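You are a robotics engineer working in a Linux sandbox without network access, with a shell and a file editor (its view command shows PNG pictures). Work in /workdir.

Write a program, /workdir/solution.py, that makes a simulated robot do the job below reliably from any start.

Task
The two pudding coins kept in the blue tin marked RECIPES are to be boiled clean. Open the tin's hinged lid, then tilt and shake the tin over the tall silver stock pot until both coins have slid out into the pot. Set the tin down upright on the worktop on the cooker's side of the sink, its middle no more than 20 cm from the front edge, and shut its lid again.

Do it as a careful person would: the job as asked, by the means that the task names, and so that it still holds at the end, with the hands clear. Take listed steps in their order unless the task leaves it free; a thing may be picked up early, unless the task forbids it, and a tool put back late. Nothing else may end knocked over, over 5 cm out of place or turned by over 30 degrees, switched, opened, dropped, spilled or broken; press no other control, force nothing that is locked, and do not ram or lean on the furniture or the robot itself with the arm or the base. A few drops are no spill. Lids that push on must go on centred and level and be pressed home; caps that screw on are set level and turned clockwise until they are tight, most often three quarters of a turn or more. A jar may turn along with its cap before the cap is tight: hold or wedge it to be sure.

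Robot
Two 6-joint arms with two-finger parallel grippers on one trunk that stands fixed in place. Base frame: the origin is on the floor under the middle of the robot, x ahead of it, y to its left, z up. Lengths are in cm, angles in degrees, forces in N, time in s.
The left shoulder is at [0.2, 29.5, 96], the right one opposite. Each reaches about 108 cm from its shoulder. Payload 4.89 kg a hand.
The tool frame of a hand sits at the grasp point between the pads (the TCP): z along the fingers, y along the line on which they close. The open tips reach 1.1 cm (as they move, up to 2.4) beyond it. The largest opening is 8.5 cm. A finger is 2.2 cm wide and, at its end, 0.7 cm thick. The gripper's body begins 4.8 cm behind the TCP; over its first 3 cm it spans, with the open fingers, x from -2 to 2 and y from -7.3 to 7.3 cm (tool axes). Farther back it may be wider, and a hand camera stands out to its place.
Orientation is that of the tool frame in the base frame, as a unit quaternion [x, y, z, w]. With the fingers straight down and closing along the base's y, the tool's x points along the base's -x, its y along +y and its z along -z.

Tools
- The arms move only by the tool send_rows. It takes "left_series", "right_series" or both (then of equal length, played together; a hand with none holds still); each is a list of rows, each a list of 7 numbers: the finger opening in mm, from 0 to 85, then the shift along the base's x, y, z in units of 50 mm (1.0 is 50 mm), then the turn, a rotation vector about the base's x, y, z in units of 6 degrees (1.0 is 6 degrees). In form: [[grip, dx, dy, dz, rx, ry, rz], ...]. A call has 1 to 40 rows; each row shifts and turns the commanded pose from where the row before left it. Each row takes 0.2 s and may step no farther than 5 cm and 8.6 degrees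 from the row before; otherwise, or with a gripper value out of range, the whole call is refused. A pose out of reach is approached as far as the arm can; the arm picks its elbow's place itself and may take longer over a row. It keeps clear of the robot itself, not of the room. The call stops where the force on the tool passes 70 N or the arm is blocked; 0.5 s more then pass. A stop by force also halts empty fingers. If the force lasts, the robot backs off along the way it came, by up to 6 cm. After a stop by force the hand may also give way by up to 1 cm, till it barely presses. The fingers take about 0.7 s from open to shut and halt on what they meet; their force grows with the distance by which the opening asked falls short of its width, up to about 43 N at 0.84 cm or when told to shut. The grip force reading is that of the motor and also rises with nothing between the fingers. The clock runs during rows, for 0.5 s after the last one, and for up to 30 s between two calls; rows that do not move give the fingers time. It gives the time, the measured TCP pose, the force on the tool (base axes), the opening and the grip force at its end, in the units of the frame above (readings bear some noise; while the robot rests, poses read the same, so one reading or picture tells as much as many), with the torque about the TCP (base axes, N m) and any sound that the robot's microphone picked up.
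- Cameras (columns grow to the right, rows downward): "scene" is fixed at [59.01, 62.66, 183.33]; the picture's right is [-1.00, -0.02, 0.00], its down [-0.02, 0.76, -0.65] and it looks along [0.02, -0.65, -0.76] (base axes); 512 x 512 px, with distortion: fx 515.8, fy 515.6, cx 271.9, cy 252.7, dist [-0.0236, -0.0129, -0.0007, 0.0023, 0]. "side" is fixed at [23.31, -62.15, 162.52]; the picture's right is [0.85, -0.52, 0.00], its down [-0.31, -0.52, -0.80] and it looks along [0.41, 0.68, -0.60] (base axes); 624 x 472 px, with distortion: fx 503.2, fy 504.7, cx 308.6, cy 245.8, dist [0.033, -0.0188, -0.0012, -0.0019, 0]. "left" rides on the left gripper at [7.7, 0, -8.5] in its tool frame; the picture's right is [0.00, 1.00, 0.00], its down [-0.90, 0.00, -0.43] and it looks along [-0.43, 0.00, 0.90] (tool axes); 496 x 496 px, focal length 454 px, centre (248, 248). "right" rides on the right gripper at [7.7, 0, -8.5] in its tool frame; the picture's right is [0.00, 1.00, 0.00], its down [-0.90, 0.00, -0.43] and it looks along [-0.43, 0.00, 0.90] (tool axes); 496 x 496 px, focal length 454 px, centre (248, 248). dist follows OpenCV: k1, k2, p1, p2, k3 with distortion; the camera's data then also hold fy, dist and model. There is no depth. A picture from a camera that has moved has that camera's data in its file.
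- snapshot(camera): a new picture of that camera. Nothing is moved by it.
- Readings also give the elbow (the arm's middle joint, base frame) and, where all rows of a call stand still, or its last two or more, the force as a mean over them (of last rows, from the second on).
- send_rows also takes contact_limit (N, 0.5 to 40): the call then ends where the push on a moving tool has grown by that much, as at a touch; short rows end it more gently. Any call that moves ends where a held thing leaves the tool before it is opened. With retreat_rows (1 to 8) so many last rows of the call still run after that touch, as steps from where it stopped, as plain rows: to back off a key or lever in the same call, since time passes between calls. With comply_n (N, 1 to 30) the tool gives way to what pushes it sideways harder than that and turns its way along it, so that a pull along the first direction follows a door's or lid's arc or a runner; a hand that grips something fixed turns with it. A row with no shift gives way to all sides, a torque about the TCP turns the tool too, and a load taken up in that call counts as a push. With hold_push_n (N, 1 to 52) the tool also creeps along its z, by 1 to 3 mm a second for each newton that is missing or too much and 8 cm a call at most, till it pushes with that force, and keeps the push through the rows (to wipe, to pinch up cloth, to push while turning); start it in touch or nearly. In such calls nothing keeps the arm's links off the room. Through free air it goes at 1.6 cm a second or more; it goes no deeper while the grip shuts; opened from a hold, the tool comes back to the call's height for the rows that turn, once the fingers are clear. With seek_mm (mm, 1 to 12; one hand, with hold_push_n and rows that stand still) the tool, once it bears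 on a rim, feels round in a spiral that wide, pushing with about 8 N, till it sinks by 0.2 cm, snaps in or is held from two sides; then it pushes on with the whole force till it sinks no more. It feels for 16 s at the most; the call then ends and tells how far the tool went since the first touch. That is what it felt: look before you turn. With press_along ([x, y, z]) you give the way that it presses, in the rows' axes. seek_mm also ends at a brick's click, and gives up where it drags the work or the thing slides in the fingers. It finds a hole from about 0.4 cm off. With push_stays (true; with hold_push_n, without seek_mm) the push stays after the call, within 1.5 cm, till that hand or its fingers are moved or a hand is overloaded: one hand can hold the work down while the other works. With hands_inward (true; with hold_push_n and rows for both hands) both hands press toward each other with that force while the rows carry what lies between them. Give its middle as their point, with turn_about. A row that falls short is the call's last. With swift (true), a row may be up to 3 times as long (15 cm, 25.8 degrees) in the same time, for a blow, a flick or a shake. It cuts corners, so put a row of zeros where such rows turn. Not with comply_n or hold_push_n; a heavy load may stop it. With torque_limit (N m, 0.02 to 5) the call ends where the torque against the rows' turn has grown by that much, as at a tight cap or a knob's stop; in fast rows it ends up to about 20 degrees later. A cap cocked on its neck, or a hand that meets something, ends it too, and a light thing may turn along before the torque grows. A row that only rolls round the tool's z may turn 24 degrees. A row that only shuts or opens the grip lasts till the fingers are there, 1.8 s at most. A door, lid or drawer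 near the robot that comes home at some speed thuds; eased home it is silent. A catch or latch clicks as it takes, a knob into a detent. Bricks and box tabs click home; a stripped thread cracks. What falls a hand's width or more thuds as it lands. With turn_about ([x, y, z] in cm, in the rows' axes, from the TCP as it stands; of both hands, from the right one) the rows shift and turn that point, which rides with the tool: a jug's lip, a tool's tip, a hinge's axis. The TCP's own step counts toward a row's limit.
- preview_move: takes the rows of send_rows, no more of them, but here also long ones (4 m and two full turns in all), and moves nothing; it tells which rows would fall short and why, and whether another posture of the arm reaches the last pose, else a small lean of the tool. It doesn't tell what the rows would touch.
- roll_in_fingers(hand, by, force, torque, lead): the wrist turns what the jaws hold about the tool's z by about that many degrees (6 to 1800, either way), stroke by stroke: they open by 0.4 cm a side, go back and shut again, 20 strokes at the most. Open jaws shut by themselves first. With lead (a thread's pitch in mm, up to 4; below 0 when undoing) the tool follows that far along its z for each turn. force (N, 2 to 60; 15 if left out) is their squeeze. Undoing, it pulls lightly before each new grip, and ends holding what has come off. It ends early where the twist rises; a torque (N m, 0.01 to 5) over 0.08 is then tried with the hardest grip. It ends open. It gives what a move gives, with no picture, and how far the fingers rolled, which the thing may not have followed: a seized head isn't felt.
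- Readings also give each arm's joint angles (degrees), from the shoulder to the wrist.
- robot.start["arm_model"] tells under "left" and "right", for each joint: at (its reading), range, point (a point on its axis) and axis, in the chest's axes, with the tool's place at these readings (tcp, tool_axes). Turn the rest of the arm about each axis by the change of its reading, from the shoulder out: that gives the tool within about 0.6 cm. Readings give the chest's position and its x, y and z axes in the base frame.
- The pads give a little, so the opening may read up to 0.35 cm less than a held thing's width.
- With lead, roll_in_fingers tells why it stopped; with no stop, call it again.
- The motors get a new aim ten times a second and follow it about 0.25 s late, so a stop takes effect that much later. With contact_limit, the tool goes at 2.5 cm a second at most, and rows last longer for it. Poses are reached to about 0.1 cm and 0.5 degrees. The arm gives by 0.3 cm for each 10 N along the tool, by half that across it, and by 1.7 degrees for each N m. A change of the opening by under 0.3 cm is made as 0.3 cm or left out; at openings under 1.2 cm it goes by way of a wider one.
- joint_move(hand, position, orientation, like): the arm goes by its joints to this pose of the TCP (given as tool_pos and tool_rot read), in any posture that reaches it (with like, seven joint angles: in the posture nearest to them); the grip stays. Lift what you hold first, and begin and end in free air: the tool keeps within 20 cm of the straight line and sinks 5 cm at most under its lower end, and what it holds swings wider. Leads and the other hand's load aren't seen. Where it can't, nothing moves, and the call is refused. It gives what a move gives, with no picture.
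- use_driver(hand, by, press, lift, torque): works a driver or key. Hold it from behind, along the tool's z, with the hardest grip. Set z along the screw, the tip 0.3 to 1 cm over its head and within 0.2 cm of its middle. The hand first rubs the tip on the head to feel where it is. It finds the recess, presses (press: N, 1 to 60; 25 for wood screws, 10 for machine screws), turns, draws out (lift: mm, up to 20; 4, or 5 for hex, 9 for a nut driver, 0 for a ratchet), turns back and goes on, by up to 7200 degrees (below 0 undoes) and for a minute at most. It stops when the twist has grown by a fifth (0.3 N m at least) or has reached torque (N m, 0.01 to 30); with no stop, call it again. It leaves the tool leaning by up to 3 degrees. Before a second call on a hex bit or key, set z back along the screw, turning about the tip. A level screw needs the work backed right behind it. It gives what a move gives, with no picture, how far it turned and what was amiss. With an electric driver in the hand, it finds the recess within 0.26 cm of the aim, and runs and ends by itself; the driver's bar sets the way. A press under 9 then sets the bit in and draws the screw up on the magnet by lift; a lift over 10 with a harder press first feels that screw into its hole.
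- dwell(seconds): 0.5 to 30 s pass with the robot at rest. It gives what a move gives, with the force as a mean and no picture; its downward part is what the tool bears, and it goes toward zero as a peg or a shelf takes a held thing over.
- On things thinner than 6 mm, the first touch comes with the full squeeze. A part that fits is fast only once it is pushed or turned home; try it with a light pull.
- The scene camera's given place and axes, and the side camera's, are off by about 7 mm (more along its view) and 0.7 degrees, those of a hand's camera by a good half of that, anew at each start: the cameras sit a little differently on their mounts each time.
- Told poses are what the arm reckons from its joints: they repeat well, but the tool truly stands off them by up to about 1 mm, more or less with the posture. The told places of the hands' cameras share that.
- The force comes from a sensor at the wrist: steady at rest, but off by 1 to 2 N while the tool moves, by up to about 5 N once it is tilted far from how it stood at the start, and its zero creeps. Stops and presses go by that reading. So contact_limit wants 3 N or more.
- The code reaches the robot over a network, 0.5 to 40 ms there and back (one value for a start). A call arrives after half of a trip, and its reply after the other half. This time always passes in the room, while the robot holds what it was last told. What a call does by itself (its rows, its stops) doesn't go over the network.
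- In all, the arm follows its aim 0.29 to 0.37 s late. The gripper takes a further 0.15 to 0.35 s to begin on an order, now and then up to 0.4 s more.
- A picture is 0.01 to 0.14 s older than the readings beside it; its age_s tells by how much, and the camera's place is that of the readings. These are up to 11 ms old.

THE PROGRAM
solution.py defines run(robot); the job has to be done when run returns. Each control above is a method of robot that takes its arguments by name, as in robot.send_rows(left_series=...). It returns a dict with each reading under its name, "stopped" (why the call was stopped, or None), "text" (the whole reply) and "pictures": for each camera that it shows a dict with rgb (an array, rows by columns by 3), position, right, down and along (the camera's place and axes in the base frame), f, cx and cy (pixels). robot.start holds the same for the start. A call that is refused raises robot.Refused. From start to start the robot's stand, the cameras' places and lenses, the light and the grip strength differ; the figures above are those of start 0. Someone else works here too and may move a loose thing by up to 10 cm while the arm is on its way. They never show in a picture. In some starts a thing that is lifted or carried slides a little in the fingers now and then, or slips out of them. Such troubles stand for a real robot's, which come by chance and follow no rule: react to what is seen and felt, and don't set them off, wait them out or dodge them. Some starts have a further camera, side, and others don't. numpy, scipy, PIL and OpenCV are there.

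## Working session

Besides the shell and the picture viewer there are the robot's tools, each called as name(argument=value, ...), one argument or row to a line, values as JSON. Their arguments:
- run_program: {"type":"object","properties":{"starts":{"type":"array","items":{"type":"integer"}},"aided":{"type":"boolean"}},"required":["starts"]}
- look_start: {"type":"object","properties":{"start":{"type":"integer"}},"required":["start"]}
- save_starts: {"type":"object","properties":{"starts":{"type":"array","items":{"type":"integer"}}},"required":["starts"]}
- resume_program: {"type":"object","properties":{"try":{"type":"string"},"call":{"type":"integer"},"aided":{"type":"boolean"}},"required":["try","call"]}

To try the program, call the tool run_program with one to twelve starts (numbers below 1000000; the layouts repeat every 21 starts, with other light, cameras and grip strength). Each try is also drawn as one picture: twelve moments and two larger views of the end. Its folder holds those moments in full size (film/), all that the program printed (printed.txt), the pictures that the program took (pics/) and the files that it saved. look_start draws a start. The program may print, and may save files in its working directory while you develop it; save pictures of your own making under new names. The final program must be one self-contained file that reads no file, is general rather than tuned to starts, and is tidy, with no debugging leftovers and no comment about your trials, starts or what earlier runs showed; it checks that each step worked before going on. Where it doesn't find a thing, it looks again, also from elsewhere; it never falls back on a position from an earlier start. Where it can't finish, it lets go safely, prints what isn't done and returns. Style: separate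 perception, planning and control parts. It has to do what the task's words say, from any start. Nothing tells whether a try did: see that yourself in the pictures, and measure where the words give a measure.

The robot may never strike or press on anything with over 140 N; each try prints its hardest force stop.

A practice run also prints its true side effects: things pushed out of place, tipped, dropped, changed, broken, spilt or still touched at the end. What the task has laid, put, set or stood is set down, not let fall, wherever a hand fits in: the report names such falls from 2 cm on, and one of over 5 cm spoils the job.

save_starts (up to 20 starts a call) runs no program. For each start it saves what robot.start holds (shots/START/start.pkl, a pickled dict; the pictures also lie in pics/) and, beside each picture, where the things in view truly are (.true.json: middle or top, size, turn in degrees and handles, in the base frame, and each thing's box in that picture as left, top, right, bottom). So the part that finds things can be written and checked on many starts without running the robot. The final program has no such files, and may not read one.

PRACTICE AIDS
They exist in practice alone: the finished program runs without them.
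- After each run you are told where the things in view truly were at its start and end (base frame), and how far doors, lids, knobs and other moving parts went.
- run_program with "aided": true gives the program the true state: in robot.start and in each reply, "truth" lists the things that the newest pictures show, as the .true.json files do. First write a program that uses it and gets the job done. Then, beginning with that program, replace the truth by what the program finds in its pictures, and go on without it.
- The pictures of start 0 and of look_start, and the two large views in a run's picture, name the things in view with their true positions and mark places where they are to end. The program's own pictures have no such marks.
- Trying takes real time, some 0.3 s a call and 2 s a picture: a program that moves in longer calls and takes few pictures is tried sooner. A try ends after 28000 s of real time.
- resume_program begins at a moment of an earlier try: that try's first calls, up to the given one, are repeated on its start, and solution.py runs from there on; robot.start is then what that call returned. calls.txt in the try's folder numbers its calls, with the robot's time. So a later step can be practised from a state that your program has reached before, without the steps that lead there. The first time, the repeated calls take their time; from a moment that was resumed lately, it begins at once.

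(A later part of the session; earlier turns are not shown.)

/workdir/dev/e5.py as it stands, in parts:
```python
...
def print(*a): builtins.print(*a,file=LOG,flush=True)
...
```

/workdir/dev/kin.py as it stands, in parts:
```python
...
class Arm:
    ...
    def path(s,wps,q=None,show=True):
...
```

```bash
cd /workdir; ls; ls dev runs; cat dev/lib0.py; cat dev/kin.py; cat dev/e5.py
```

```text
dev
m.py
pics
runs
sheet.py
shots
solution.py
start0
v
dev:
e1.py
e2.py
e3.py
e4.py
e5.py
kin.py
lib0.py
t1.py
t2.py

runs:
003_start0
004_start0
005_start0
006_start0
007_start0
008_start1
008_start2
008_start3
008_start4
008_start5
008_start6
009_start10
009_start11
009_start12
009_start13
009_start14
009_start7
009_start8
009_start9
import numpy as np, cv2, pickle
from scipy.spatial.transform import Rotation as Rot

def unit(v):
    v=np.asarray(v,float); return v/np.linalg.norm(v)
def rot(axis,deg): return Rot.from_rotvec(unit(axis)*np.radians(deg)).as_matrix()
def frame(z,xh):
    z=unit(z); y=unit(np.cross(z,xh)); return np.column_stack([np.cross(y,z),y,z])
X,Y,Z=np.eye(3)
class Bot:
    def __init__(s,robot):
        s.r=robot; s.last=robot.start; s.grip={'left':85,'right':85}; s.n=0; s.log=[]
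    def pose(s,h):
        return np.array(s.last[h+'_tool_pos']),Rot.from_quat(s.last[h+'_tool_rot']).as_matrix()
    def rows(s,h,wps,grip=None,step=4.0,turn=7.0):
        if grip is not None: s.grip[h]=grip
        p,R=s.pose(h); out=[]
        for q,S in wps:
            rv=Rot.from_matrix(S@R.T).as_rotvec(degrees=True); d=np.asarray(q)-p
            n=max(1,int(np.ceil(max(np.linalg.norm(d)/step,np.linalg.norm(rv)/turn))))
            out+= [[s.grip[h],*(d/n/5),*(rv/n/6)]]*n
            p,R=np.asarray(q,float),S
        return [[float(v) for v in r] for r in out]
    def send(s,h,rows,**kw):
        for i in range(0,len(rows),40):
            s.last=s.r.send_rows(**{h+'_series':rows[i:i+40]},**kw)
            s.show(h)
            if s.last['stopped']: break
        return s.last
    def show(s,h):
        l=s.last
        print('t',l['clock'],h[0],l[h+'_tool_pos'],'F',l[h+'_wrist_force'],'op',l[h+'_opening'],l[h+'_grasp_force'],l['stopped'], [x for x in l['text'].split('\n') if not x.startswith(('left','right','chest','clock'))])
    def move(s,h,wps,grip=None,step=4.0,turn=7.0,**kw):
        r=s.send(h,s.rows(h,wps,grip,step,turn),**kw)
        if not kw and (r['stopped'] or np.linalg.norm(s.pose(h)[0]-wps[-1][0])>1.0):
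            print(r['text']); s.snap('left','right','scene'); s.setgrip(h,s.grip[h],4); tell(s.snap('left','right','scene'),'abort'); raise SystemExit('short')
        return r
    def setgrip(s,h,g,n=1):
        s.grip[h]=g; return s.send(h,[[g,0,0,0,0,0,0]]*n)
    def snap(s,*cams):
        out={}
        for c in cams:
            r=s.r.snapshot(camera=c); out[c]=r['pictures'][c]
            out['truth']=r.get('truth')
        out['last']={k:v for k,v in s.last.items() if k!='pictures'}
        pickle.dump(out,open(f'snap{s.n:02d}.pkl','wb')); s.n+=1
        return out
def things(r): 
    t=r['truth']
    if isinstance(t,dict): t=t['things']
    return {a['name']:a for a in t}
def project(c,P):
    d=np.atleast_2d(P)-c['position']; x=d@c['right']/(d@c['along']); y=d@c['down']/(d@c['along'])
    k=c.get('dist')
    if k is not None:
        r=x*x+y*y; g=1+k[0]*r+k[1]*r*r+k[4]*r**3
        x,y=x*g+2*k[2]*x*y+k[3]*(r+2*x*x),y*g+k[2]*(r+2*y*y)+2*k[3]*x*y
    return np.column_stack([c['cx']+c['f']*x,c['cy']+c.get('fy',c['f'])*y])
def ray(c,uv):
    K=np.array([[c['f'],0,c['cx']],[0,c.get('fy',c['f']),c['cy']],[0,0,1]])
    n=cv2.undistortPoints(np.array(uv,float).reshape(-1,1,2),K,np.array(c.get('dist',np.zeros(5)),float)).reshape(-1,2)
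    return c['along']+n[:,:1]*c['right']+n[:,1:]*c['down']
def onz(c,uv,z):
    d=ray(c,uv); return c['position']+d*((z-c['position'][2])/d[:,2:])
def ony(c,uv,y):
    d=ray(c,uv); return c['position']+d*((y-c['position'][1])/d[:,1:2])
def aim(az,pitch,top=True):
    a,p=np.radians([az,pitch]); z=np.array([np.cos(a)*np.cos(p),np.sin(a)*np.cos(p),-np.sin(p)])
    up=np.array([np.cos(a)*np.sin(p),np.sin(a)*np.sin(p),np.cos(p)])
    return frame(z,up if top else -up)
def tell(s,tag=''):
    T=things(s); l=T.get('recipes tin lid',{}); t=T.get('recipes tin',{})
    print('   TRUTH',tag,'lid',l.get('now'),'tin',t.get('centre'),t.get('yaw'),t.get('tilt'),[(v.get('centre'),v.get('tilt')) for v in (s['truth']['things'] if isinstance(s['truth'],dict) else s['truth']) if v['name']=='coin'])
import numpy as np, pickle
from scipy.spatial.transform import Rotation as Rot
from lib0 import *
class Arm:
    def __init__(s,start,h):
        m=start['arm_model'][h]; k=[0,1,3,4,5,6]; c=np.array(start['chest position'])
        s.at=np.array(m['at'])[k]; s.ax=np.array(m['axis'])[k]; s.pt=np.array(m['point'])[k]+c
        s.rng=np.array(m['range'])[k]; s.tcp=np.array(m['tcp'])+c; s.R=np.array(m['tool_axes']).T
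        s.R=Rot.from_matrix(s.R).as_matrix()
    def fk(s,q):
        R=np.eye(3); t=np.zeros(3); P=[];A=[]
        for a,p,d in zip(s.ax,s.pt,q-s.at):
            P.append(R@p+t); A.append(R@unit(a)); r=rot(a,d); t=t+R@(p-r@p); R=R@r
        return R@s.tcp+t,R@s.R,np.array(P),np.array(A)
    def ik(s,p,R,q):
        q=np.array(q,float)
        for i in range(100):
            t,S,P,A=s.fk(q); e=np.r_[p-t,30*Rot.from_matrix(R@S.T).as_rotvec()]
            if np.linalg.norm(e)<0.01: break
            J=np.vstack([np.cross(A,t-P).T,30*A.T]); d=np.linalg.solve(J.T@J+0.5*np.eye(6),J.T@e)
            q+=np.degrees(d)*min(1,0.2/np.abs(d).max())
        return q,np.linalg.norm(e)
    def path(s,wps,q=None,show=True):
        q=s.at.copy() if q is None else q
        p,R,_,_=s.fk(q)
        for w in wps:
            t,S=w[:2]
            rv=Rot.from_matrix(S@R.T).as_rotvec(); qs=[]
            for f in np.linspace(0,1,12)[1:]:
                q,e=s.ik(p+f*(t-p),Rot.from_rotvec(f*rv).as_matrix()@R,q); qs.append(q)
            p,R=np.array(t,float),S; P=s.fk(q)[2]; qs=np.array(qs)
            bad=((qs<s.rng[:,0])|(qs>s.rng[:,1])).any(0)
            if show: print(w[2:] ,'q',q.round(0),'e%.1f'%e,'elbow',P[2].round(0),'w1',P[3].round(0),'w2',P[4].round(0),'q5',qs[:,4].min().round(),qs[:,4].max().round(),'LIM' if bad.any() else '')
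        return q
def aim(az,pitch,top=True):
    a,p=np.radians([az,pitch]); z=np.array([np.cos(a)*np.cos(p),np.sin(a)*np.cos(p),-np.sin(p)])
    up=np.array([np.cos(a)*np.sin(p),np.sin(a)*np.sin(p),np.cos(p)])
    return frame(z,up if top else -up)
LOG=open('log.txt','w')
import builtins
def print(*a): builtins.print(*a,file=LOG,flush=True)
def lookat(target,az,el,dist,roll):
    """hand pose whose camera looks at target; roll 0 = camera above the fingers"""
    C=aim(az,el); along=C[:,2]; up=C[:,0]
    R=frame(along,up)@rot(Z,roll)@rot(Y,25.6)
    return np.array(target)-dist*along-R@[7.7,0,-8.5],R
def tinpose(b,tag,cams=('left','right','scene')):
    b.setgrip('left',b.grip['left'],1)
    s=b.snap(*cams); tell(s,tag); T=things(s); b.T.update(T); t=b.T['recipes tin']; print('      snap',b.n-1,tag)
    p,R=b.pose('left'); print('      in hand',((np.array(t['centre'])-p)@R).round(2),'pot',b.T['stock pot']['centre'])
    c=np.array(t['centre']); c[2]=90
    return c,rot(Z,t['yaw']+90),b.T
CORN=np.array([[x,y,z] for x in(-5.5,5.5) for y in(-8.5,8.5) for z in(0,7.5)]+[[8.8,y,18.9] for y in(-8.7,8.7)]+[[9.2,y,20.4] for y in(-2,2)])
def _run(robot):
    b=Bot(robot); ALL=tuple(robot.start['pictures'])
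    b.T=T=things(robot.start); c=np.array(T['recipes tin']['centre']); c[2]=90
    pot=np.array(T['stock pot']['centre']); pot[2]=116.3
    pickle.dump(robot.start,open('start.pkl','wb'))
    watch=lookat(c+[0,3,8],65,45,50,180); watchpot=lookat(pot+[-13,-9,4],60,20,66,180)
    b.move('right',[watch])
    b.move('left',[lookat(c+[0,0,6],-10,50,36,180)])
    c,W,T=tinpose(b,'A',ALL)
    b.move('left',[lookat(c+[0,0,6],-20,70,36,-90)]); tinpose(b,'B',('left',))
    b.move('left',[lookat(pot+[-12,0,0],10,80,34,0),lookat(pot,10,70,36,0)]); tinpose(b,'pot0',('left',))
    b.move('left',[lookat(c+[0,0,16],0,80,30,0),lookat(c+[0,0,5],0,78,30,0)]); c,W,T=tinpose(b,'C')
    R=aim(0,35); K=R@[1.1,0,2.3]; H=np.array([5.7,0,7.7])
    def w(p,R): return c+W@np.array(p),W@R
    def arc(th,r): return w(H+r*np.array([-np.cos(np.radians(th)),0,np.sin(np.radians(th))])-K,R)
    b.move('left',[w([-12,0,11]-K,R)],grip=0)
    c,W,T=tinpose(b,'prehook')
    b.move('left',[w([-10,0,6]-K,R),w([-6.3,0,6]-K,R),arc(0,11.9),arc(10,11.7),arc(20,11.3),arc(30,11),arc(40,10.5)]+[arc(t,10.3) for t in (50,60,70,80,90,100)],step=1)
    b.move('left',[arc(80,10.3),lookat(c+[0,0,5],0,82,33,0)],grip=85)
    c,W,T=tinpose(b,'open',ALL)
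    G=aim(0,65,False); g=np.array([1.0,8.35,4.4])
    b.move('left',[w([-10,6,25],aim(0,70)@rot(Z,-90)),w(g-12*G[:,2],G)],grip=40)
    c,W,T=tinpose(b,'pregrasp')
    b.move('left',[w(g-9*G[:,2],G),w(g,G)],step=1.5)
    b.setgrip('left',0); b.setgrip('left',0,2)
    tinpose(b,'gripped')
    b.move('left',[w(g+[0,0,4],G)],step=1); b.setgrip('left',0,3)
    _,_,T=tinpose(b,'lifted')
    pot=np.array(T['stock pot']['centre']); pot[2]=116.3
    az=-25; E=np.array([5,-8,7.5]); RO=124
    def hold(xy,pitch,roll,az,low=119.8):
        Rh=aim(az,pitch,False)@rot(Z,roll); Rt=Rh@G.T
        o=np.r_[xy[:2],0]-Rt@E; o[2]=low-(CORN@Rt.T)[:,2].min()
        return o+Rt@g,Rh
    ex=pot+[1.5,1.5,0]
    stage=pot+[-21,-26,0]
    a0,a1=hold(stage,70,0,0)[0],hold(ex,20,RO,az)[0]; way=[]
    for f in np.linspace(0,1,9):
        p,Rh=hold(ex,np.interp(f,[0,.25,.5,.75,1],[70,60,42,27,20]),RO*f,az*f); p[:2]=(a0+(a1-a0)*f)[:2]; way.append((p,Rh))
    b.move('left',way[:1],step=2.5,turn=4)
    b.move('right',[watchpot])
    tinpose(b,'staged',ALL)
    b.move('left',way[1:],step=2.5,turn=5)
    tinpose(b,'over',ALL)
    b.move('left',[hold(ex,p,RO,az,119) for p in range(15,-26,-5)],step=2,turn=2.5)
    u=(hold(ex,-25,RO,az)[1]@G.T)[:,2]*1.5/5
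    b.send('left',[[0,*(-u),0,0,0],[0,*u,0,0,0]]*4)
    tinpose(b,'shaken')
    b.move('left',[hold(ex,p,RO,az) for p in (-15,0,10)]+way[::-1],step=3,turn=6)
    b.move('right',[watch])
    c=c.copy(); c[1]=-10; W=np.eye(3)
    b.move('left',[w(g+[0,0,5],G)],step=2.5)
    tinpose(b,'down',ALL)
    b.move('left',[w(g+[0,0,-1.5],G)],step=0.3,contact_limit=4)
    b.setgrip('left',40)
    p,R=b.pose('left')
    b.move('left',[(p-12*R[:,2],R)],step=2)
    b.move('left',[w([-10,6,25],aim(0,70)@rot(Z,-90)),lookat(c+[0,0,5],0,82,33,0)],grip=85)
    c,W,T=tinpose(b,'released')
    def cage(th,pitch,r=11.6,back=0):
        Rh=aim(0,pitch)@rot(Z,-90); t=np.radians(th); low=-aim(0,pitch)[:,0]
        return w(H+r*np.array([-np.cos(t),0,np.sin(t)])-(back+2.1)*Rh[:,2]-1.75*low,Rh)
    b.move('left',[cage(96,70,10.6,back=6)],grip=35)
    tinpose(b,'precage')
    b.move('left',[cage(96,70,10.6)],step=1)
    b.move('left',[cage(t,np.interp(t,[0,96],[28,70]),np.interp(t,[0,20,96],[12.1,11.6,10.6])) for t in np.linspace(96,6,13)[1:]],step=1)
    tinpose(b,'nearly',('right',))
    b.move('left',[cage(0,28,12.1),cage(-6,28,12.1)],step=0.25)
    tinpose(b,'closed',('right',))
    b.move('left',[cage(-6,28,12.1,5),lookat(c+[0,0,5],0,78,30,0)],step=2)
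    b.setgrip('left',85)
    tinpose(b,'end')
    b.move('left',[lookat(pot+[-14,0,0],10,80,30,0),lookat(pot,10,85,25,0)],grip=85)
    tinpose(b,'pot',('left',))
def run(robot):
    try: _run(robot)
    except SystemExit as e: builtins.print('ABORT',e)
```

```bash
cd /workdir; ls runs/009_start10; cat runs/009_start10/log.txt | cut -c1-260; nproc; free -g
```

```text
calls.txt
film
film.png
log.txt
pics
printed.txt
snap00.pkl
snap01.pkl
snap02.pkl
snap03.pkl
snap04.pkl
snap05.pkl
snap06.pkl
snap07.pkl
snap08.pkl
snap09.pkl
snap10.pkl
snap11.pkl
snap12.pkl
snap13.pkl
snap14.pkl
snap15.pkl
snap16.pkl
snap17.pkl
snap18.pkl
solution.py
start.pkl
t 2.7 r [40.39, -34.89, 127.92] F [-0.1, -0.1, -1.1] op 8.51 0.0 None []
t 5.0 l [37.7, -12.58, 117.29] F [-0.2, 0.2, 0.3] op 8.51 0.0 None []
t 5.9 l [37.66, -12.67, 117.25] F [-0.2, 0.1, 0.1] op 8.51 0.0 None []
   TRUTH A lid -0.0 tin [51.0, -15.0, 93.7] -90.0 0 []
      snap 0 A
      in hand [-7.25  0.04 26.18] pot [76.0, 17.8, 104.7]
t 9.6 l [41.82, -15.14, 119.53] F [-0.1, 0.5, 0.3] op 8.51 0.1 None []
t 10.5 l [41.84, -15.16, 119.53] F [-0.2, 0.3, 0.0] op 8.51 0.1 None []
   TRUTH B lid -0.0 tin [51.0, -15.0, 93.7] -90.0 0 []
      snap 1 B
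      in hand [-8.79 -0.83 25.95] pot [76.0, 17.8, 104.7]
t 13.8 l [64.65, 15.79, 138.69] F [-0.9, 1.5, -0.4] op 8.51 0.1 None []
t 14.6 l [64.63, 15.77, 138.68] F [-0.9, 1.5, 0.0] op 8.51 0.1 None []
   TRUTH pot0 lid -0.0 tin [51.0, -15.0, 93.7] -90.0 0 []
      snap 2 pot0
      in hand [-45.2   28.04  18.06] pot [76.0, 17.8, 104.7]
t 17.9 l [43.76, -15.02, 112.99] F [-1.0, 1.2, 0.2] op 8.51 0.1 None []
t 18.8 l [43.79, -15.03, 112.93] F [-0.9, 1.2, 0.5] op 8.51 0.0 None []
   TRUTH C lid -0.0 tin [51.0, -15.0, 93.7] -90.0 0 []
      snap 3 C
      in hand [-6.01  0.06 19.64] pot [76.0, 17.8, 104.7]
t 21.0 l [36.49, -14.93, 101.4] F [-0.9, 1.4, 0.2] op 0.0 26.5 None []
t 21.9 l [36.49, -14.93, 101.41] F [-0.6, 1.5, 0.2] op 0.0 26.5 None []
   TRUTH prehook lid -0.0 tin [51.0, -15.0, 93.7] -90.0 0 []
      snap 4 prehook
      in hand [ 1.970e+00 -1.000e-02  1.631e+01] pot [76.0, 17.8, 104.7]
t 29.4 l [56.0, -15.04, 108.26] F [-1.2, 1.6, -0.1] op 0.0 27.4 None []
t 31.1 l [44.61, -14.98, 116.28] F [-0.5, 0.7, -0.2] op 8.51 0.1 None []
t 32.0 l [44.68, -15.0, 116.38] F [-0.8, 0.4, -0.4] op 8.51 0.0 None []
   TRUTH open lid 105.0 tin [51.0, -15.0, 93.7] -90.0 0 [([51.0, -17.0, 90.5], 0), ([51.0, -13.0, 90.5], 0)]
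      snap 5 open
      in hand [-7.43 -0.   22.34] pot [76.0, 17.8, 104.7]
t 37.9 l [47.07, -6.67, 105.12] F [-1.0, 0.7, 0.2] op 4.03 0.1 None []
t 38.8 l [47.07, -6.66, 105.13] F [-1.2, 0.4, 0.2] op 4.03 0.1 None []
   TRUTH pregrasp lid 105.0 tin [51.0, -15.0, 93.7] -90.0 0 [([51.0, -17.0, 90.5], 0), ([51.0, -13.0, 90.5], 0)]
      snap 6 pregrasp
      in hand [ 1.21 -8.35 12.02] pot [76.0, 17.8, 104.7]
t 41.1 l [51.98, -6.72, 94.45] F [-0.7, 0.8, -0.1] op 4.03 0.0 None []
t 42.6 l [51.98, -6.71, 94.44] F [-1.7, 1.0, 0.9] op 0.29 29.0 None []
t 43.7 l [51.98, -6.72, 94.44] F [-1.7, 0.9, -0.3] op 0.29 28.8 None []
t 44.6 l [51.98, -6.71, 94.44] F [-1.5, 0.6, 0.8] op 0.29 28.4 None []
   TRUTH gripped lid 105.0 tin [51.0, -15.1, 93.8] -90.0 0 [([51.0, -17.2, 90.5], 0), ([51.0, -13.1, 90.5], 0)]
      snap 7 gripped
      in hand [ 1.18 -8.39  0.2 ] pot [76.0, 17.8, 104.7]
t 46.1 l [51.96, -6.61, 98.42] F [-0.8, 0.8, -3.3] op 0.29 29.0 None []
t 47.4 l [51.95, -6.6, 98.41] F [-0.6, 0.7, -3.2] op 0.29 28.3 None []
t 48.3 l [51.95, -6.6, 98.41] F [-0.9, 0.6, -3.2] op 0.29 28.7 None []
   TRUTH lifted lid 105.0 tin [51.0, -15.1, 97.6] -90.0 1 [([51.0, -17.0, 94.4], 1), ([51.0, -13.0, 94.4], 1)]
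      snap 8 lifted
      in hand [ 1.21 -8.5   0.27] pot [76.0, 17.8, 104.7]
t 51.6 l [50.86, 8.07, 124.51] F [-0.7, 0.4, -2.8] op 0.29 28.9 None []
t 53.1 r [37.65, -35.0, 142.17] F [0.6, 0.1, -2.1] op 8.51 0.0 None []
t 54.0 l [50.86, 8.06, 124.49] F [-1.0, 0.4, -2.7] op 0.29 28.8 None []
   TRUTH staged lid 105.0 tin [49.7, -0.3, 123.4] -90.0 4 [([50.5, -3.6, 120.0], 4), ([49.6, 1.0, 120.1], 4)]
      snap 9 staged
      in hand [ 1.43 -8.36  0.65] pot [76.0, 17.8, 104.7]
t 61.7 l [81.42, 11.88, 136.7] F [-1.3, 2.7, -2.4] op 0.32 28.5 None []
t 62.6 l [81.43, 11.89, 136.7] F [-1.4, 2.0, -2.1] op 0.32 27.9 None []
   TRUTH over lid 105.0 tin [82.6, 17.7, 130.8] 92.0 85 []
      snap 10 over
      in hand [ 1.43 -8.21  0.74] pot [76.0, 17.8, 104.7]
t 67.6 l [70.05, 17.22, 142.68] F [-0.8, 3.6, -2.3] op 0.32 28.7 None ['heard: thud, thud']
t 69.8 l [70.08, 17.22, 142.75] F [-0.6, 3.4, -2.0] op 0.32 28.6 None []
t 70.7 l [70.1, 17.22, 142.74] F [-0.7, 3.4, -2.0] op 0.32 28.6 None []
   TRUTH shaken lid 105.0 tin [75.5, 21.1, 137.6] 33.0 126 []
      snap 11 shaken
      in hand [ 1.46 -8.24  0.76] pot [76.0, 17.8, 104.7]
t 79.3 l [50.58, 8.04, 124.54] F [0.1, 0.5, -2.2] op 0.29 28.6 None []
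t 80.8 r [40.31, -34.91, 127.93] F [0.7, -0.2, -0.2] op 8.51 0.0 None []
t 83.8 l [52.05, -1.62, 99.37] F [-0.5, 0.6, -2.5] op 0.29 28.5 None []
t 84.7 l [52.04, -1.63, 99.38] F [-0.7, 0.6, -2.5] op 0.29 28.6 None []
   TRUTH down lid 105.0 tin [51.5, -10.1, 96.9] -90.0 1 []
      snap 12 down
      in hand [ 1.51 -8.46  2.08] pot [76.0, 17.8, 104.7]
t 88.0 l [52.04, -1.59, 96.29] F [-0.4, 0.7, -1.7] op 0.29 28.3 stopped in row 13 (left hand): the force on the tool changed by as much as was asked; the commanded pose now lies on the row's line, as far along as the tool got ["stopped in row 13 (left hand): t
t 89.4 l [52.04, -1.59, 96.29] F [-0.3, 0.8, 0.3] op 4.0 0.0 None []
t 91.3 l [46.88, -1.61, 107.15] F [-0.3, 0.8, 0.0] op 4.0 0.0 None []
t 97.2 l [44.66, -9.91, 116.23] F [-0.6, 1.0, -0.1] op 8.51 0.0 None []
t 98.1 l [44.67, -9.89, 116.24] F [-0.7, 1.2, 0.1] op 8.51 0.1 None []
   TRUTH released lid 105.0 tin [51.6, -10.0, 93.7] -90.0 0 []
      snap 13 released
      in hand [-6.79  0.2  22.58] pot [76.0, 17.8, 104.7]
t 101.4 l [57.3, -10.09, 116.48] F [-1.1, 0.8, 0.0] op 3.56 0.0 None []
t 102.3 l [57.28, -10.06, 116.5] F [-1.1, 0.7, -0.4] op 3.56 0.1 None []
   TRUTH precage lid 105.0 tin [51.6, -10.0, 93.7] -90.0 0 []
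      snap 14 precage
      in hand [ -0.02 -13.17  19.46] pot [76.0, 17.8, 104.7]
t 104.4 l [59.37, -9.97, 110.84] F [-0.4, 0.4, 0.3] op 3.56 0.1 None []
t 109.9 l [44.38, -9.96, 101.5] F [-1.0, 2.1, -0.1] op 3.56 0.3 None []
t 110.8 l [44.37, -9.97, 101.5] F [-0.7, 1.8, 0.1] op 3.56 0.4 None []
   TRUTH nearly lid 8.6 tin [51.5, -10.0, 93.7] -90.0 0 []
      snap 15 nearly
      in hand [-0.02 -3.09 10.11] pot [76.0, 17.8, 104.7]
t 113.9 l [44.29, -9.99, 98.95] F [-1.3, 2.0, 0.2] op 3.56 0.1 None []
t 114.8 l [44.29, -9.99, 98.96] F [-1.3, 1.8, 0.1] op 3.56 0.1 None []
   TRUTH closed lid -0.0 tin [51.6, -10.0, 93.7] -90.0 0 []
      snap 16 closed
      in hand [ 0.02 -1.22  8.92] pot [76.0, 17.8, 104.7]
t 118.8 l [44.43, -9.97, 112.99] F [-0.8, 1.2, 0.2] op 3.56 0.0 None []
t 120.3 l [44.43, -9.98, 112.98] F [-0.6, 0.9, 0.0] op 8.51 0.1 None []
t 121.2 l [44.43, -9.97, 112.98] F [-0.6, 0.9, 0.1] op 8.51 0.1 None []
   TRUTH end lid -0.0 tin [51.6, -10.0, 93.7] -90.0 0 []
      snap 17 end
      in hand [-6.16  0.11 19.63] pot [76.0, 17.8, 104.7]
t 124.7 l [71.61, 17.01, 129.98] F [-0.9, 0.0, 0.2] op 8.51 0.1 None []
t 125.6 l [71.63, 17.01, 129.95] F [-0.7, 0.4, -0.2] op 8.51 0.0 None []
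   TRUTH pot lid -0.0 tin [51.6, -10.0, 93.7] -90.0 0 [([66.6, 21.6, 93.6], 180), ([68.9, 18.8, 93.6], 0)]
      snap 18 pot
      in hand [-39.56  23.    18.74] pot [76.0, 17.8, 104.7]
2
               total        used        free      shared  buff/cache   available
Mem:               3           0           3           0           0           3
Swap:              0           0           0
```

```bash
cd /workdir; for s in 7 8 9 10 11 12 13 14; do echo == $s; grep -E "in hand|heard" runs/009_start$s/log.txt | sed -E 's/pot \[.*//; s/^t ([0-9.]+).*\[.heard/\1 heard/' | sed -n 8,15p | tr '\n' ' ' ; echo; grep -c heard runs/009_start$s/log.txt; grep "TRUTH pot " runs/009_start$s/log.txt; done; cat m.py; ls runs/009_start10/pics | head -70 | tr '\n' ' '
```

```text
== 7
      in hand [ 1.18 -8.39  0.18]        in hand [ 1.2  -8.41  0.21]        in hand [ 1.17 -8.4   0.2 ]        in hand [ 1.04 -8.37  0.32]  69.8 heard: thud, thud']       in hand [ 1.11 -8.36  0.1 ]        in hand [ 1.23 -8.41  0.16]        in hand [-7.19  0.09 22.36]  
2
   TRUTH pot lid -0.0 tin [51.0, -10.0, 93.7] -90.0 0 [([79.7, 25.9, 93.6], 180), ([80.6, 24.1, 93.7], 174)]
== 8
      in hand [ 1.19 -8.39  0.21]        in hand [ 1.15 -8.4   0.24]        in hand [ 1.22 -8.32  0.21]        in hand [ 1.22 -8.37  0.21]  67.8 heard: thud, thud']       in hand [ 1.21 -8.35  0.1 ]        in hand [ 0.97 -8.34  0.6 ]        in hand [-6.97 -0.1  22.53]  
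1
   TRUTH pot lid -0.0 tin [56.3, -9.9, 93.7] -90.0 0 [([72.3, 19.8, 93.6], 0), ([76.1, 27.7, 93.6], 0)]
== 9
      in hand [ 1.2  -8.37  0.1 ]        in hand [ 1.19 -8.37  0.27]        in hand [ 1.21 -8.36  0.23]        in hand [ 1.03 -8.43  0.26]  66.8 heard: thud, thud']       in hand [ 1.04 -8.39  0.04]        in hand [ 1.21 -8.4   0.21]        in hand [-7.34  0.2  22.27]  
2
   TRUTH pot lid -0.0 tin [61.0, -10.2, 93.7] -90.0 0 [([83.7, 19.7, 93.6], 0), ([77.0, 20.2, 93.6], 0)]
== 10
      in hand [ 1.18 -8.39  0.2 ]        in hand [ 1.21 -8.5   0.27]        in hand [ 1.43 -8.36  0.65]        in hand [ 1.43 -8.21  0.74]  67.6 heard: thud, thud']       in hand [ 1.46 -8.24  0.76]        in hand [ 1.51 -8.46  2.08]        in hand [-6.79  0.2  22.58]  
1
   TRUTH pot lid -0.0 tin [51.6, -10.0, 93.7] -90.0 0 [([66.6, 21.6, 93.6], 180), ([68.9, 18.8, 93.6], 0)]
== 11
      in hand [ 1.18 -8.38  0.19]        in hand [ 1.13 -8.34  0.2 ]        in hand [ 1.15 -8.32  0.28]        in hand [ 1.17 -8.26  0.21]  66.4 heard: thud, thud']       in hand [ 1.14 -8.2   0.15]        in hand [ 1.15 -8.41  0.27]        in hand [-7.09  0.22 22.42]  
2
   TRUTH pot lid -0.0 tin [56.0, -10.1, 93.7] -90.0 0 [([80.8, 23.7, 93.6], 180), ([78.9, 25.7, 93.6], 0)]
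== 12
      in hand [ 1.2  -8.35  0.11]        in hand [ 1.28 -8.42  0.18]        in hand [ 1.18 -8.41  0.24]        in hand [ 1.09 -8.29  0.17]  66.9 heard: thud, thud']       in hand [ 1.16 -8.34  0.11]        in hand [ 1.17 -8.39  0.17]        in hand [-7.17  0.12 22.53]  
1
   TRUTH pot lid -0.0 tin [61.1, -10.1, 93.7] -90.0 0 [([81.8, 24.2, 93.6], 0), ([87.1, 13.1, 93.6], 180)]
== 13
      in hand [ 1.14 -8.36  0.11]        in hand [ 1.19 -8.41  0.16]        in hand [ 1.16 -8.39  0.26]        in hand [ 1.14 -8.26  0.23]  67.9 heard: thud, thud, thud']       in hand [ 1.16 -8.33  0.14]        in hand [ 1.14 -8.35  0.19]        in hand [-7.16  0.22 22.4 ]  
1
   TRUTH pot lid -0.0 tin [51.1, -10.0, 93.7] -90.0 0 [([67.4, 22.1, 93.6], 0), ([67.9, 19.5, 93.6], 0)]
== 14
      in hand [ 1.14 -8.37  0.17]        in hand [ 1.17 -8.4   0.29]        in hand [ 1.2  -8.39  0.22]        in hand [ 1.02 -8.38  0.76]  67.1 heard: thud, thud']       in hand [ 1.07 -8.32  0.59]        in hand [ 1.43 -8.33  1.37]        in hand [-7.01 -0.08 22.44]  
1
   TRUTH pot lid -0.0 tin [56.3, -10.0, 93.7] -90.0 0 [([76.2, 22.5, 93.6], 0), ([71.0, 22.5, 93.6], 180)]
import sys, cv2, numpy as np
# usage: m.py out cols size files...
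out,cols,sz=sys.argv[1],int(sys.argv[2]),int(sys.argv[3]); ims=[]
for f in sys.argv[4:]:
    im=cv2.imread(f); s=sz/max(im.shape[:2]); im=cv2.resize(im,None,fx=s,fy=s,interpolation=cv2.INTER_AREA if s<1 else cv2.INTER_CUBIC)
    c=np.zeros((sz,sz,3),np.uint8); c[:im.shape[0],:im.shape[1]]=im[:sz,:sz]
    cv2.putText(c,f.split('/')[-1][:-4],(4,16),0,0.5,(0,0,255),1); ims.append(c)
while len(ims)%cols: ims.append(np.zeros_like(ims[0]))
cv2.imwrite(out,np.vstack([np.hstack(ims[i:i+cols]) for i in range(0,len(ims),cols)]))
000_left.json 000_left.png 000_right.json 000_right.png 000_scene.json 000_scene.png 000_side.json 000_side.png 005_scene.json 005_scene.png 006_right.json 006_right.png 007_left.json 007_left.png 008_side.json 008_side.png 011_left.json 011_left.png 015_left.json 015_left.png 019_left.json 019_left.png 020_right.json 020_right.png 021_scene.json 021_scene.png 024_left.json 024_left.png 025_right.json 025_right.png 026_scene.json 026_scene.png 031_scene.json 031_scene.png 032_right.json 032_right.png 033_left.json 033_left.png 034_side.json 034_side.png 038_left.json 038_left.png 039_right.json 039_right.png 040_scene.json 040_scene.png 046_left.json 046_left.png 047_right.json 047_right.png 048_scene.json 048_scene.png 052_left.json 052_left.png 053_right.json 053_right.png 054_scene.json 054_scene.png 059_scene.json 059_scene.png 060_right.json 060_right.png 061_left.json 061_left.png 062_side.json 062_side.png 066_scene.json 066_scene.png 067_right.json 067_right.png 
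```

```bash
cd /workdir; python m.py v/a.png 4 400 runs/009_start10/pics/00[0-9]_*.png 2>&1 | tail -1; ls runs/009_start10/pics/00[0-9]_*.png
```

```text
runs/009_start10/pics/000_left.png
runs/009_start10/pics/000_right.png
runs/009_start10/pics/000_scene.png
runs/009_start10/pics/000_side.png
runs/009_start10/pics/005_scene.png
runs/009_start10/pics/006_right.png
runs/009_start10/pics/007_left.png
runs/009_start10/pics/008_side.png
```

```bash
cd /workdir; grep -h heard runs/009_start{7,9,11}/log.txt | cut -c1-200; python - <<'E'
import pickle,cv2,numpy as np
ims=[]
def g(s,n,c):
    d=pickle.load(open(f'runs/009_start{s}/snap{n:02d}.pkl','rb'))
    im=cv2.cvtColor(d[c]['rgb'],cv2.COLOR_RGB2BGR); k=400/max(im.shape[:2]); im=cv2.resize(im,None,fx=k,fy=k,interpolation=cv2.INTER_AREA)
    o=np.zeros((400,400,3),np.uint8); o[:im.shape[0],:im.shape[1]]=im; cv2.putText(o,f'{s} {n} {c}',(4,16),0,0.5,(0,0,255),1); return o
L=[(0,'left'),(0,'right'),(0,'scene'),(0,'side'),(1,'left'),(2,'left'),(3,'left'),(4,'left'),(5,'left'),(5,'right'),(6,'left'),(7,'left'),(8,'right'),(9,'right'),(10,'right'),(18,'left')]
ims=[g(10,*a) for a in L]
cv2.imwrite('v/a.png',np.vstack([np.hstack(ims[i:i+4]) for i in range(0,16,4)]))
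E
```

```text
t 69.8 l [70.06, 17.21, 142.61] F [3.2, -0.1, -2.0] op 0.31 16.8 None ['heard: thud, thud']
t 118.0 l [43.74, -10.03, 98.94] F [3.2, -1.6, 2.1] op 3.57 0.0 None ['heard: thud']
t 66.8 l [80.03, 17.2, 142.67] F [0.7, -10.3, -0.3] op 0.32 31.5 None ['heard: thud, thud']
t 114.0 l [53.66, -10.18, 98.98] F [-0.7, -4.9, 0.7] op 3.49 0.1 None ['heard: thud']
t 66.4 l [75.03, 17.26, 142.64] F [1.5, -1.6, -2.2] op 0.32 18.0 None ['heard: thud, thud']
t 112.9 l [48.76, -10.13, 99.04] F [2.2, -1.1, 0.9] op 3.52 0.1 None ['heard: thud']
```

View /workdir/v/a.png

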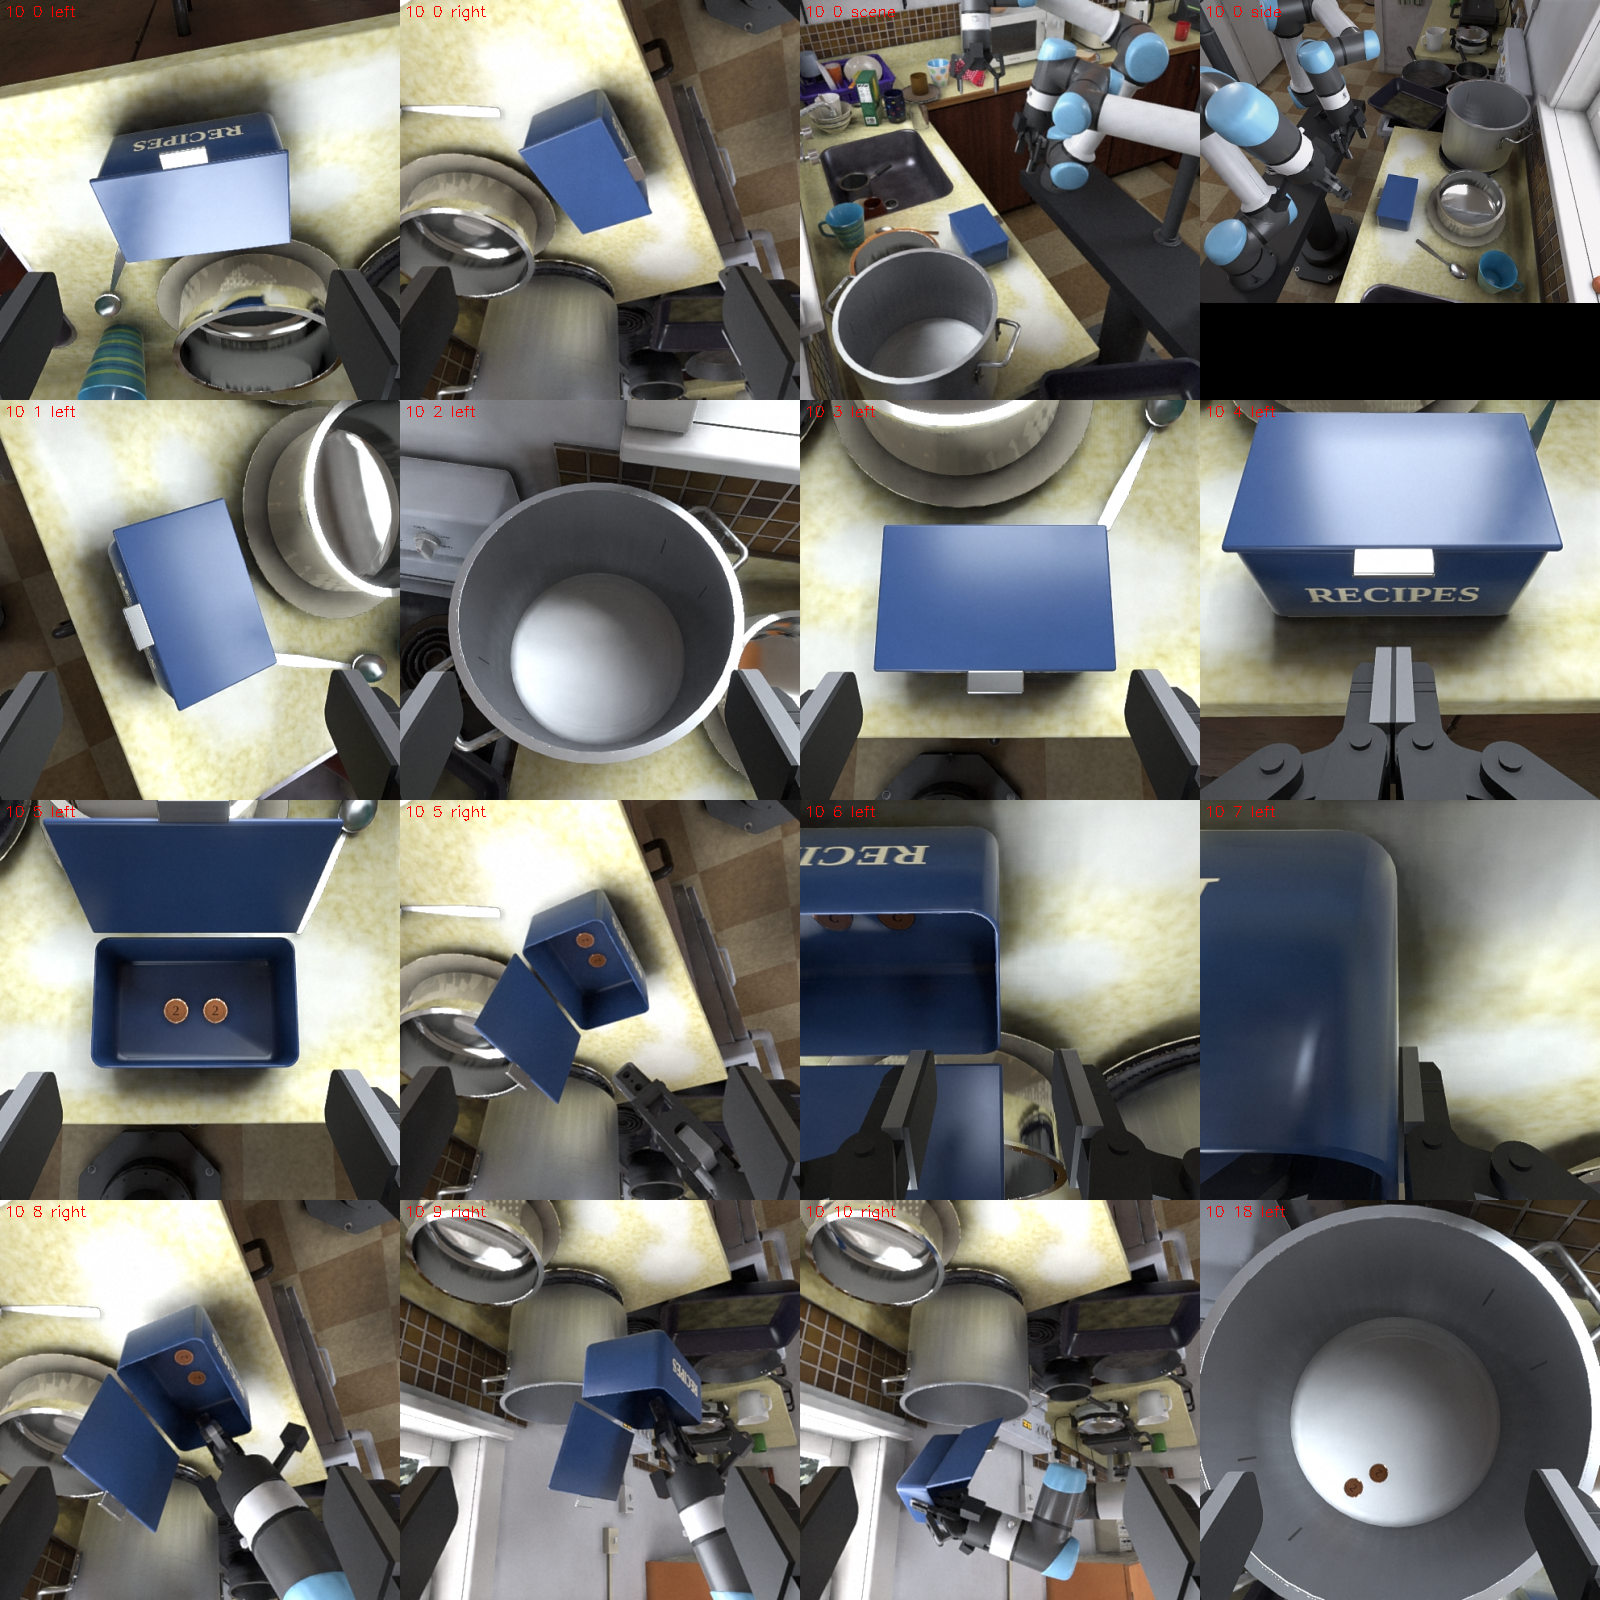

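```bash
cd /workdir; cat > dev/c1.py <<'E'
import pickle,cv2,numpy as np,sys
sys.path.insert(0,'dev')
from lib0 import *
d=pickle.load(open('runs/009_start10/snap00.pkl','rb'))
print({k:(v if k!='rgb' else v.dtype) for k,v in d['left'].items()})
print({k:(v if k!='rgb' else v.dtype) for k,v in d['scene'].items()})
print(d['last'].keys()); 
t=d['truth']; print(t if not isinstance(t,dict) else {k:v for k,v in t.items() if k!='things'})
ims=[]
for s in range(7,15):
  for n,c in [(0,'left'),(0,'right'),(0,'scene'),(0,'side'),(3,'left'),(4,'left'),(5,'left'),(6,'left')]:
    d=pickle.load(open(f'runs/009_start{s}/snap{n:02d}.pkl','rb'))
    if c not in d: ims.append(np.zeros((240,240,3),np.uint8)); continue
    im=cv2.GaussianBlur(d[c]['rgb'].astype(np.float32),(0,0),0.8); r,g,b=im.transpose(2,0,1)
    ch=(b-0.35*r-0.65*g)/(0.12*(r+g+b)/3+10)
    o=np.dstack([np.clip(ch,0,2)/2*255,np.clip(ch,0,1)*255,np.clip(-ch,0,2)*60+255*(ch>1)]).astype(np.uint8)
    ims.append(cv2.resize(o,(240,240),interpolation=cv2.INTER_AREA))
cv2.imwrite('v/a.png',np.vstack([np.hstack(ims[i:i+8]) for i in range(0,len(ims),8)]))
E
python dev/c1.py | cut -c1-1500
```

```text
{'position': array([ 28.16, -11.03, 123.52]), 'right': array([ 1.739e-01,  9.847e-01, -3.000e-04]), 'down': array([ 0.7553, -0.1331,  0.6417]), 'along': array([ 0.632 , -0.1119, -0.7669]), 'f': 454.3, 'cx': 248.0, 'cy': 248.0, 'age_s': 0.037, 'rgb': dtype('uint8')}
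{'position': array([ 82.35,  66.88, 178.05]), 'right': array([-0.8848,  0.4659,  0.    ]), 'down': array([ 0.2911,  0.5529, -0.7808]), 'along': array([-0.3638, -0.6908, -0.6248]), 'f': 555.9, 'cx': 271.9, 'cy': 252.7, 'fy': 555.7, 'dist': array([-0.0236, -0.0129, -0.0007,  0.0023,  0.    ]), 'model': 'radial', 'age_s': 0.032, 'rgb': dtype('uint8')}
dict_keys(['stopped', 'text', 'clock', 'left_tool_pos', 'left_tool_rot', 'left_wrist_force', 'left_mean force', 'left_moment', 'left_opening', 'left_grasp_force', 'left_joint angles', 'left_elbow', 'right_tool_pos', 'right_tool_rot', 'right_wrist_force', 'right_mean force', 'right_moment', 'right_opening', 'right_grasp_force', 'right_joint angles', 'right_elbow', "left joints allow a turn about the tool's z of", 'chest position', 'chest axes', 'truth'])
[{'name': 'recipes tin lid', 'centre': [50.8, -15.0, 97.8], 'handles': [[44.6, -15.0, 97.7]], 'moves': 'turns', 'axis': [0.0, 1.0, 0.0], 'pivot': [56.7, -15.0, 97.7], 'now': -0.0, 'shut_open': [0.0, 105.0]}, {'name': 'recipes tin', 'centre': [51.0, -15.0, 93.7], 'size': [17.0, 11.0, 7.5], 'yaw': -90.0, 'tilt': 0, 'foot_top_z': [90.0, 97.5]}, {'name': 'stock pot', 'centre': [76.0, 17.8, 104.7], 'size': [37.2, 26.7, 23.2], 'yaw': -46.0, 'tilt': 0, 'foot_top_z': [93.1, 116.3], 'handles': [[63.6, 30.6, 113.4], [88.4, 5.0, 113.4]]}, {'name': 'sink bench', 'top': [51.0, -7.0, 90.0], 'size': [60.0, 18.0], 'yaw': -90.0}, {'name': 'steel pan', 'centre': [74.5, -11.3, 95.6], 'size': [20.8, 20.3, 9.2], 'yaw': -90.0, 'tilt': 2, 'foot_top_z': [90.6, 100.7]}]
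```

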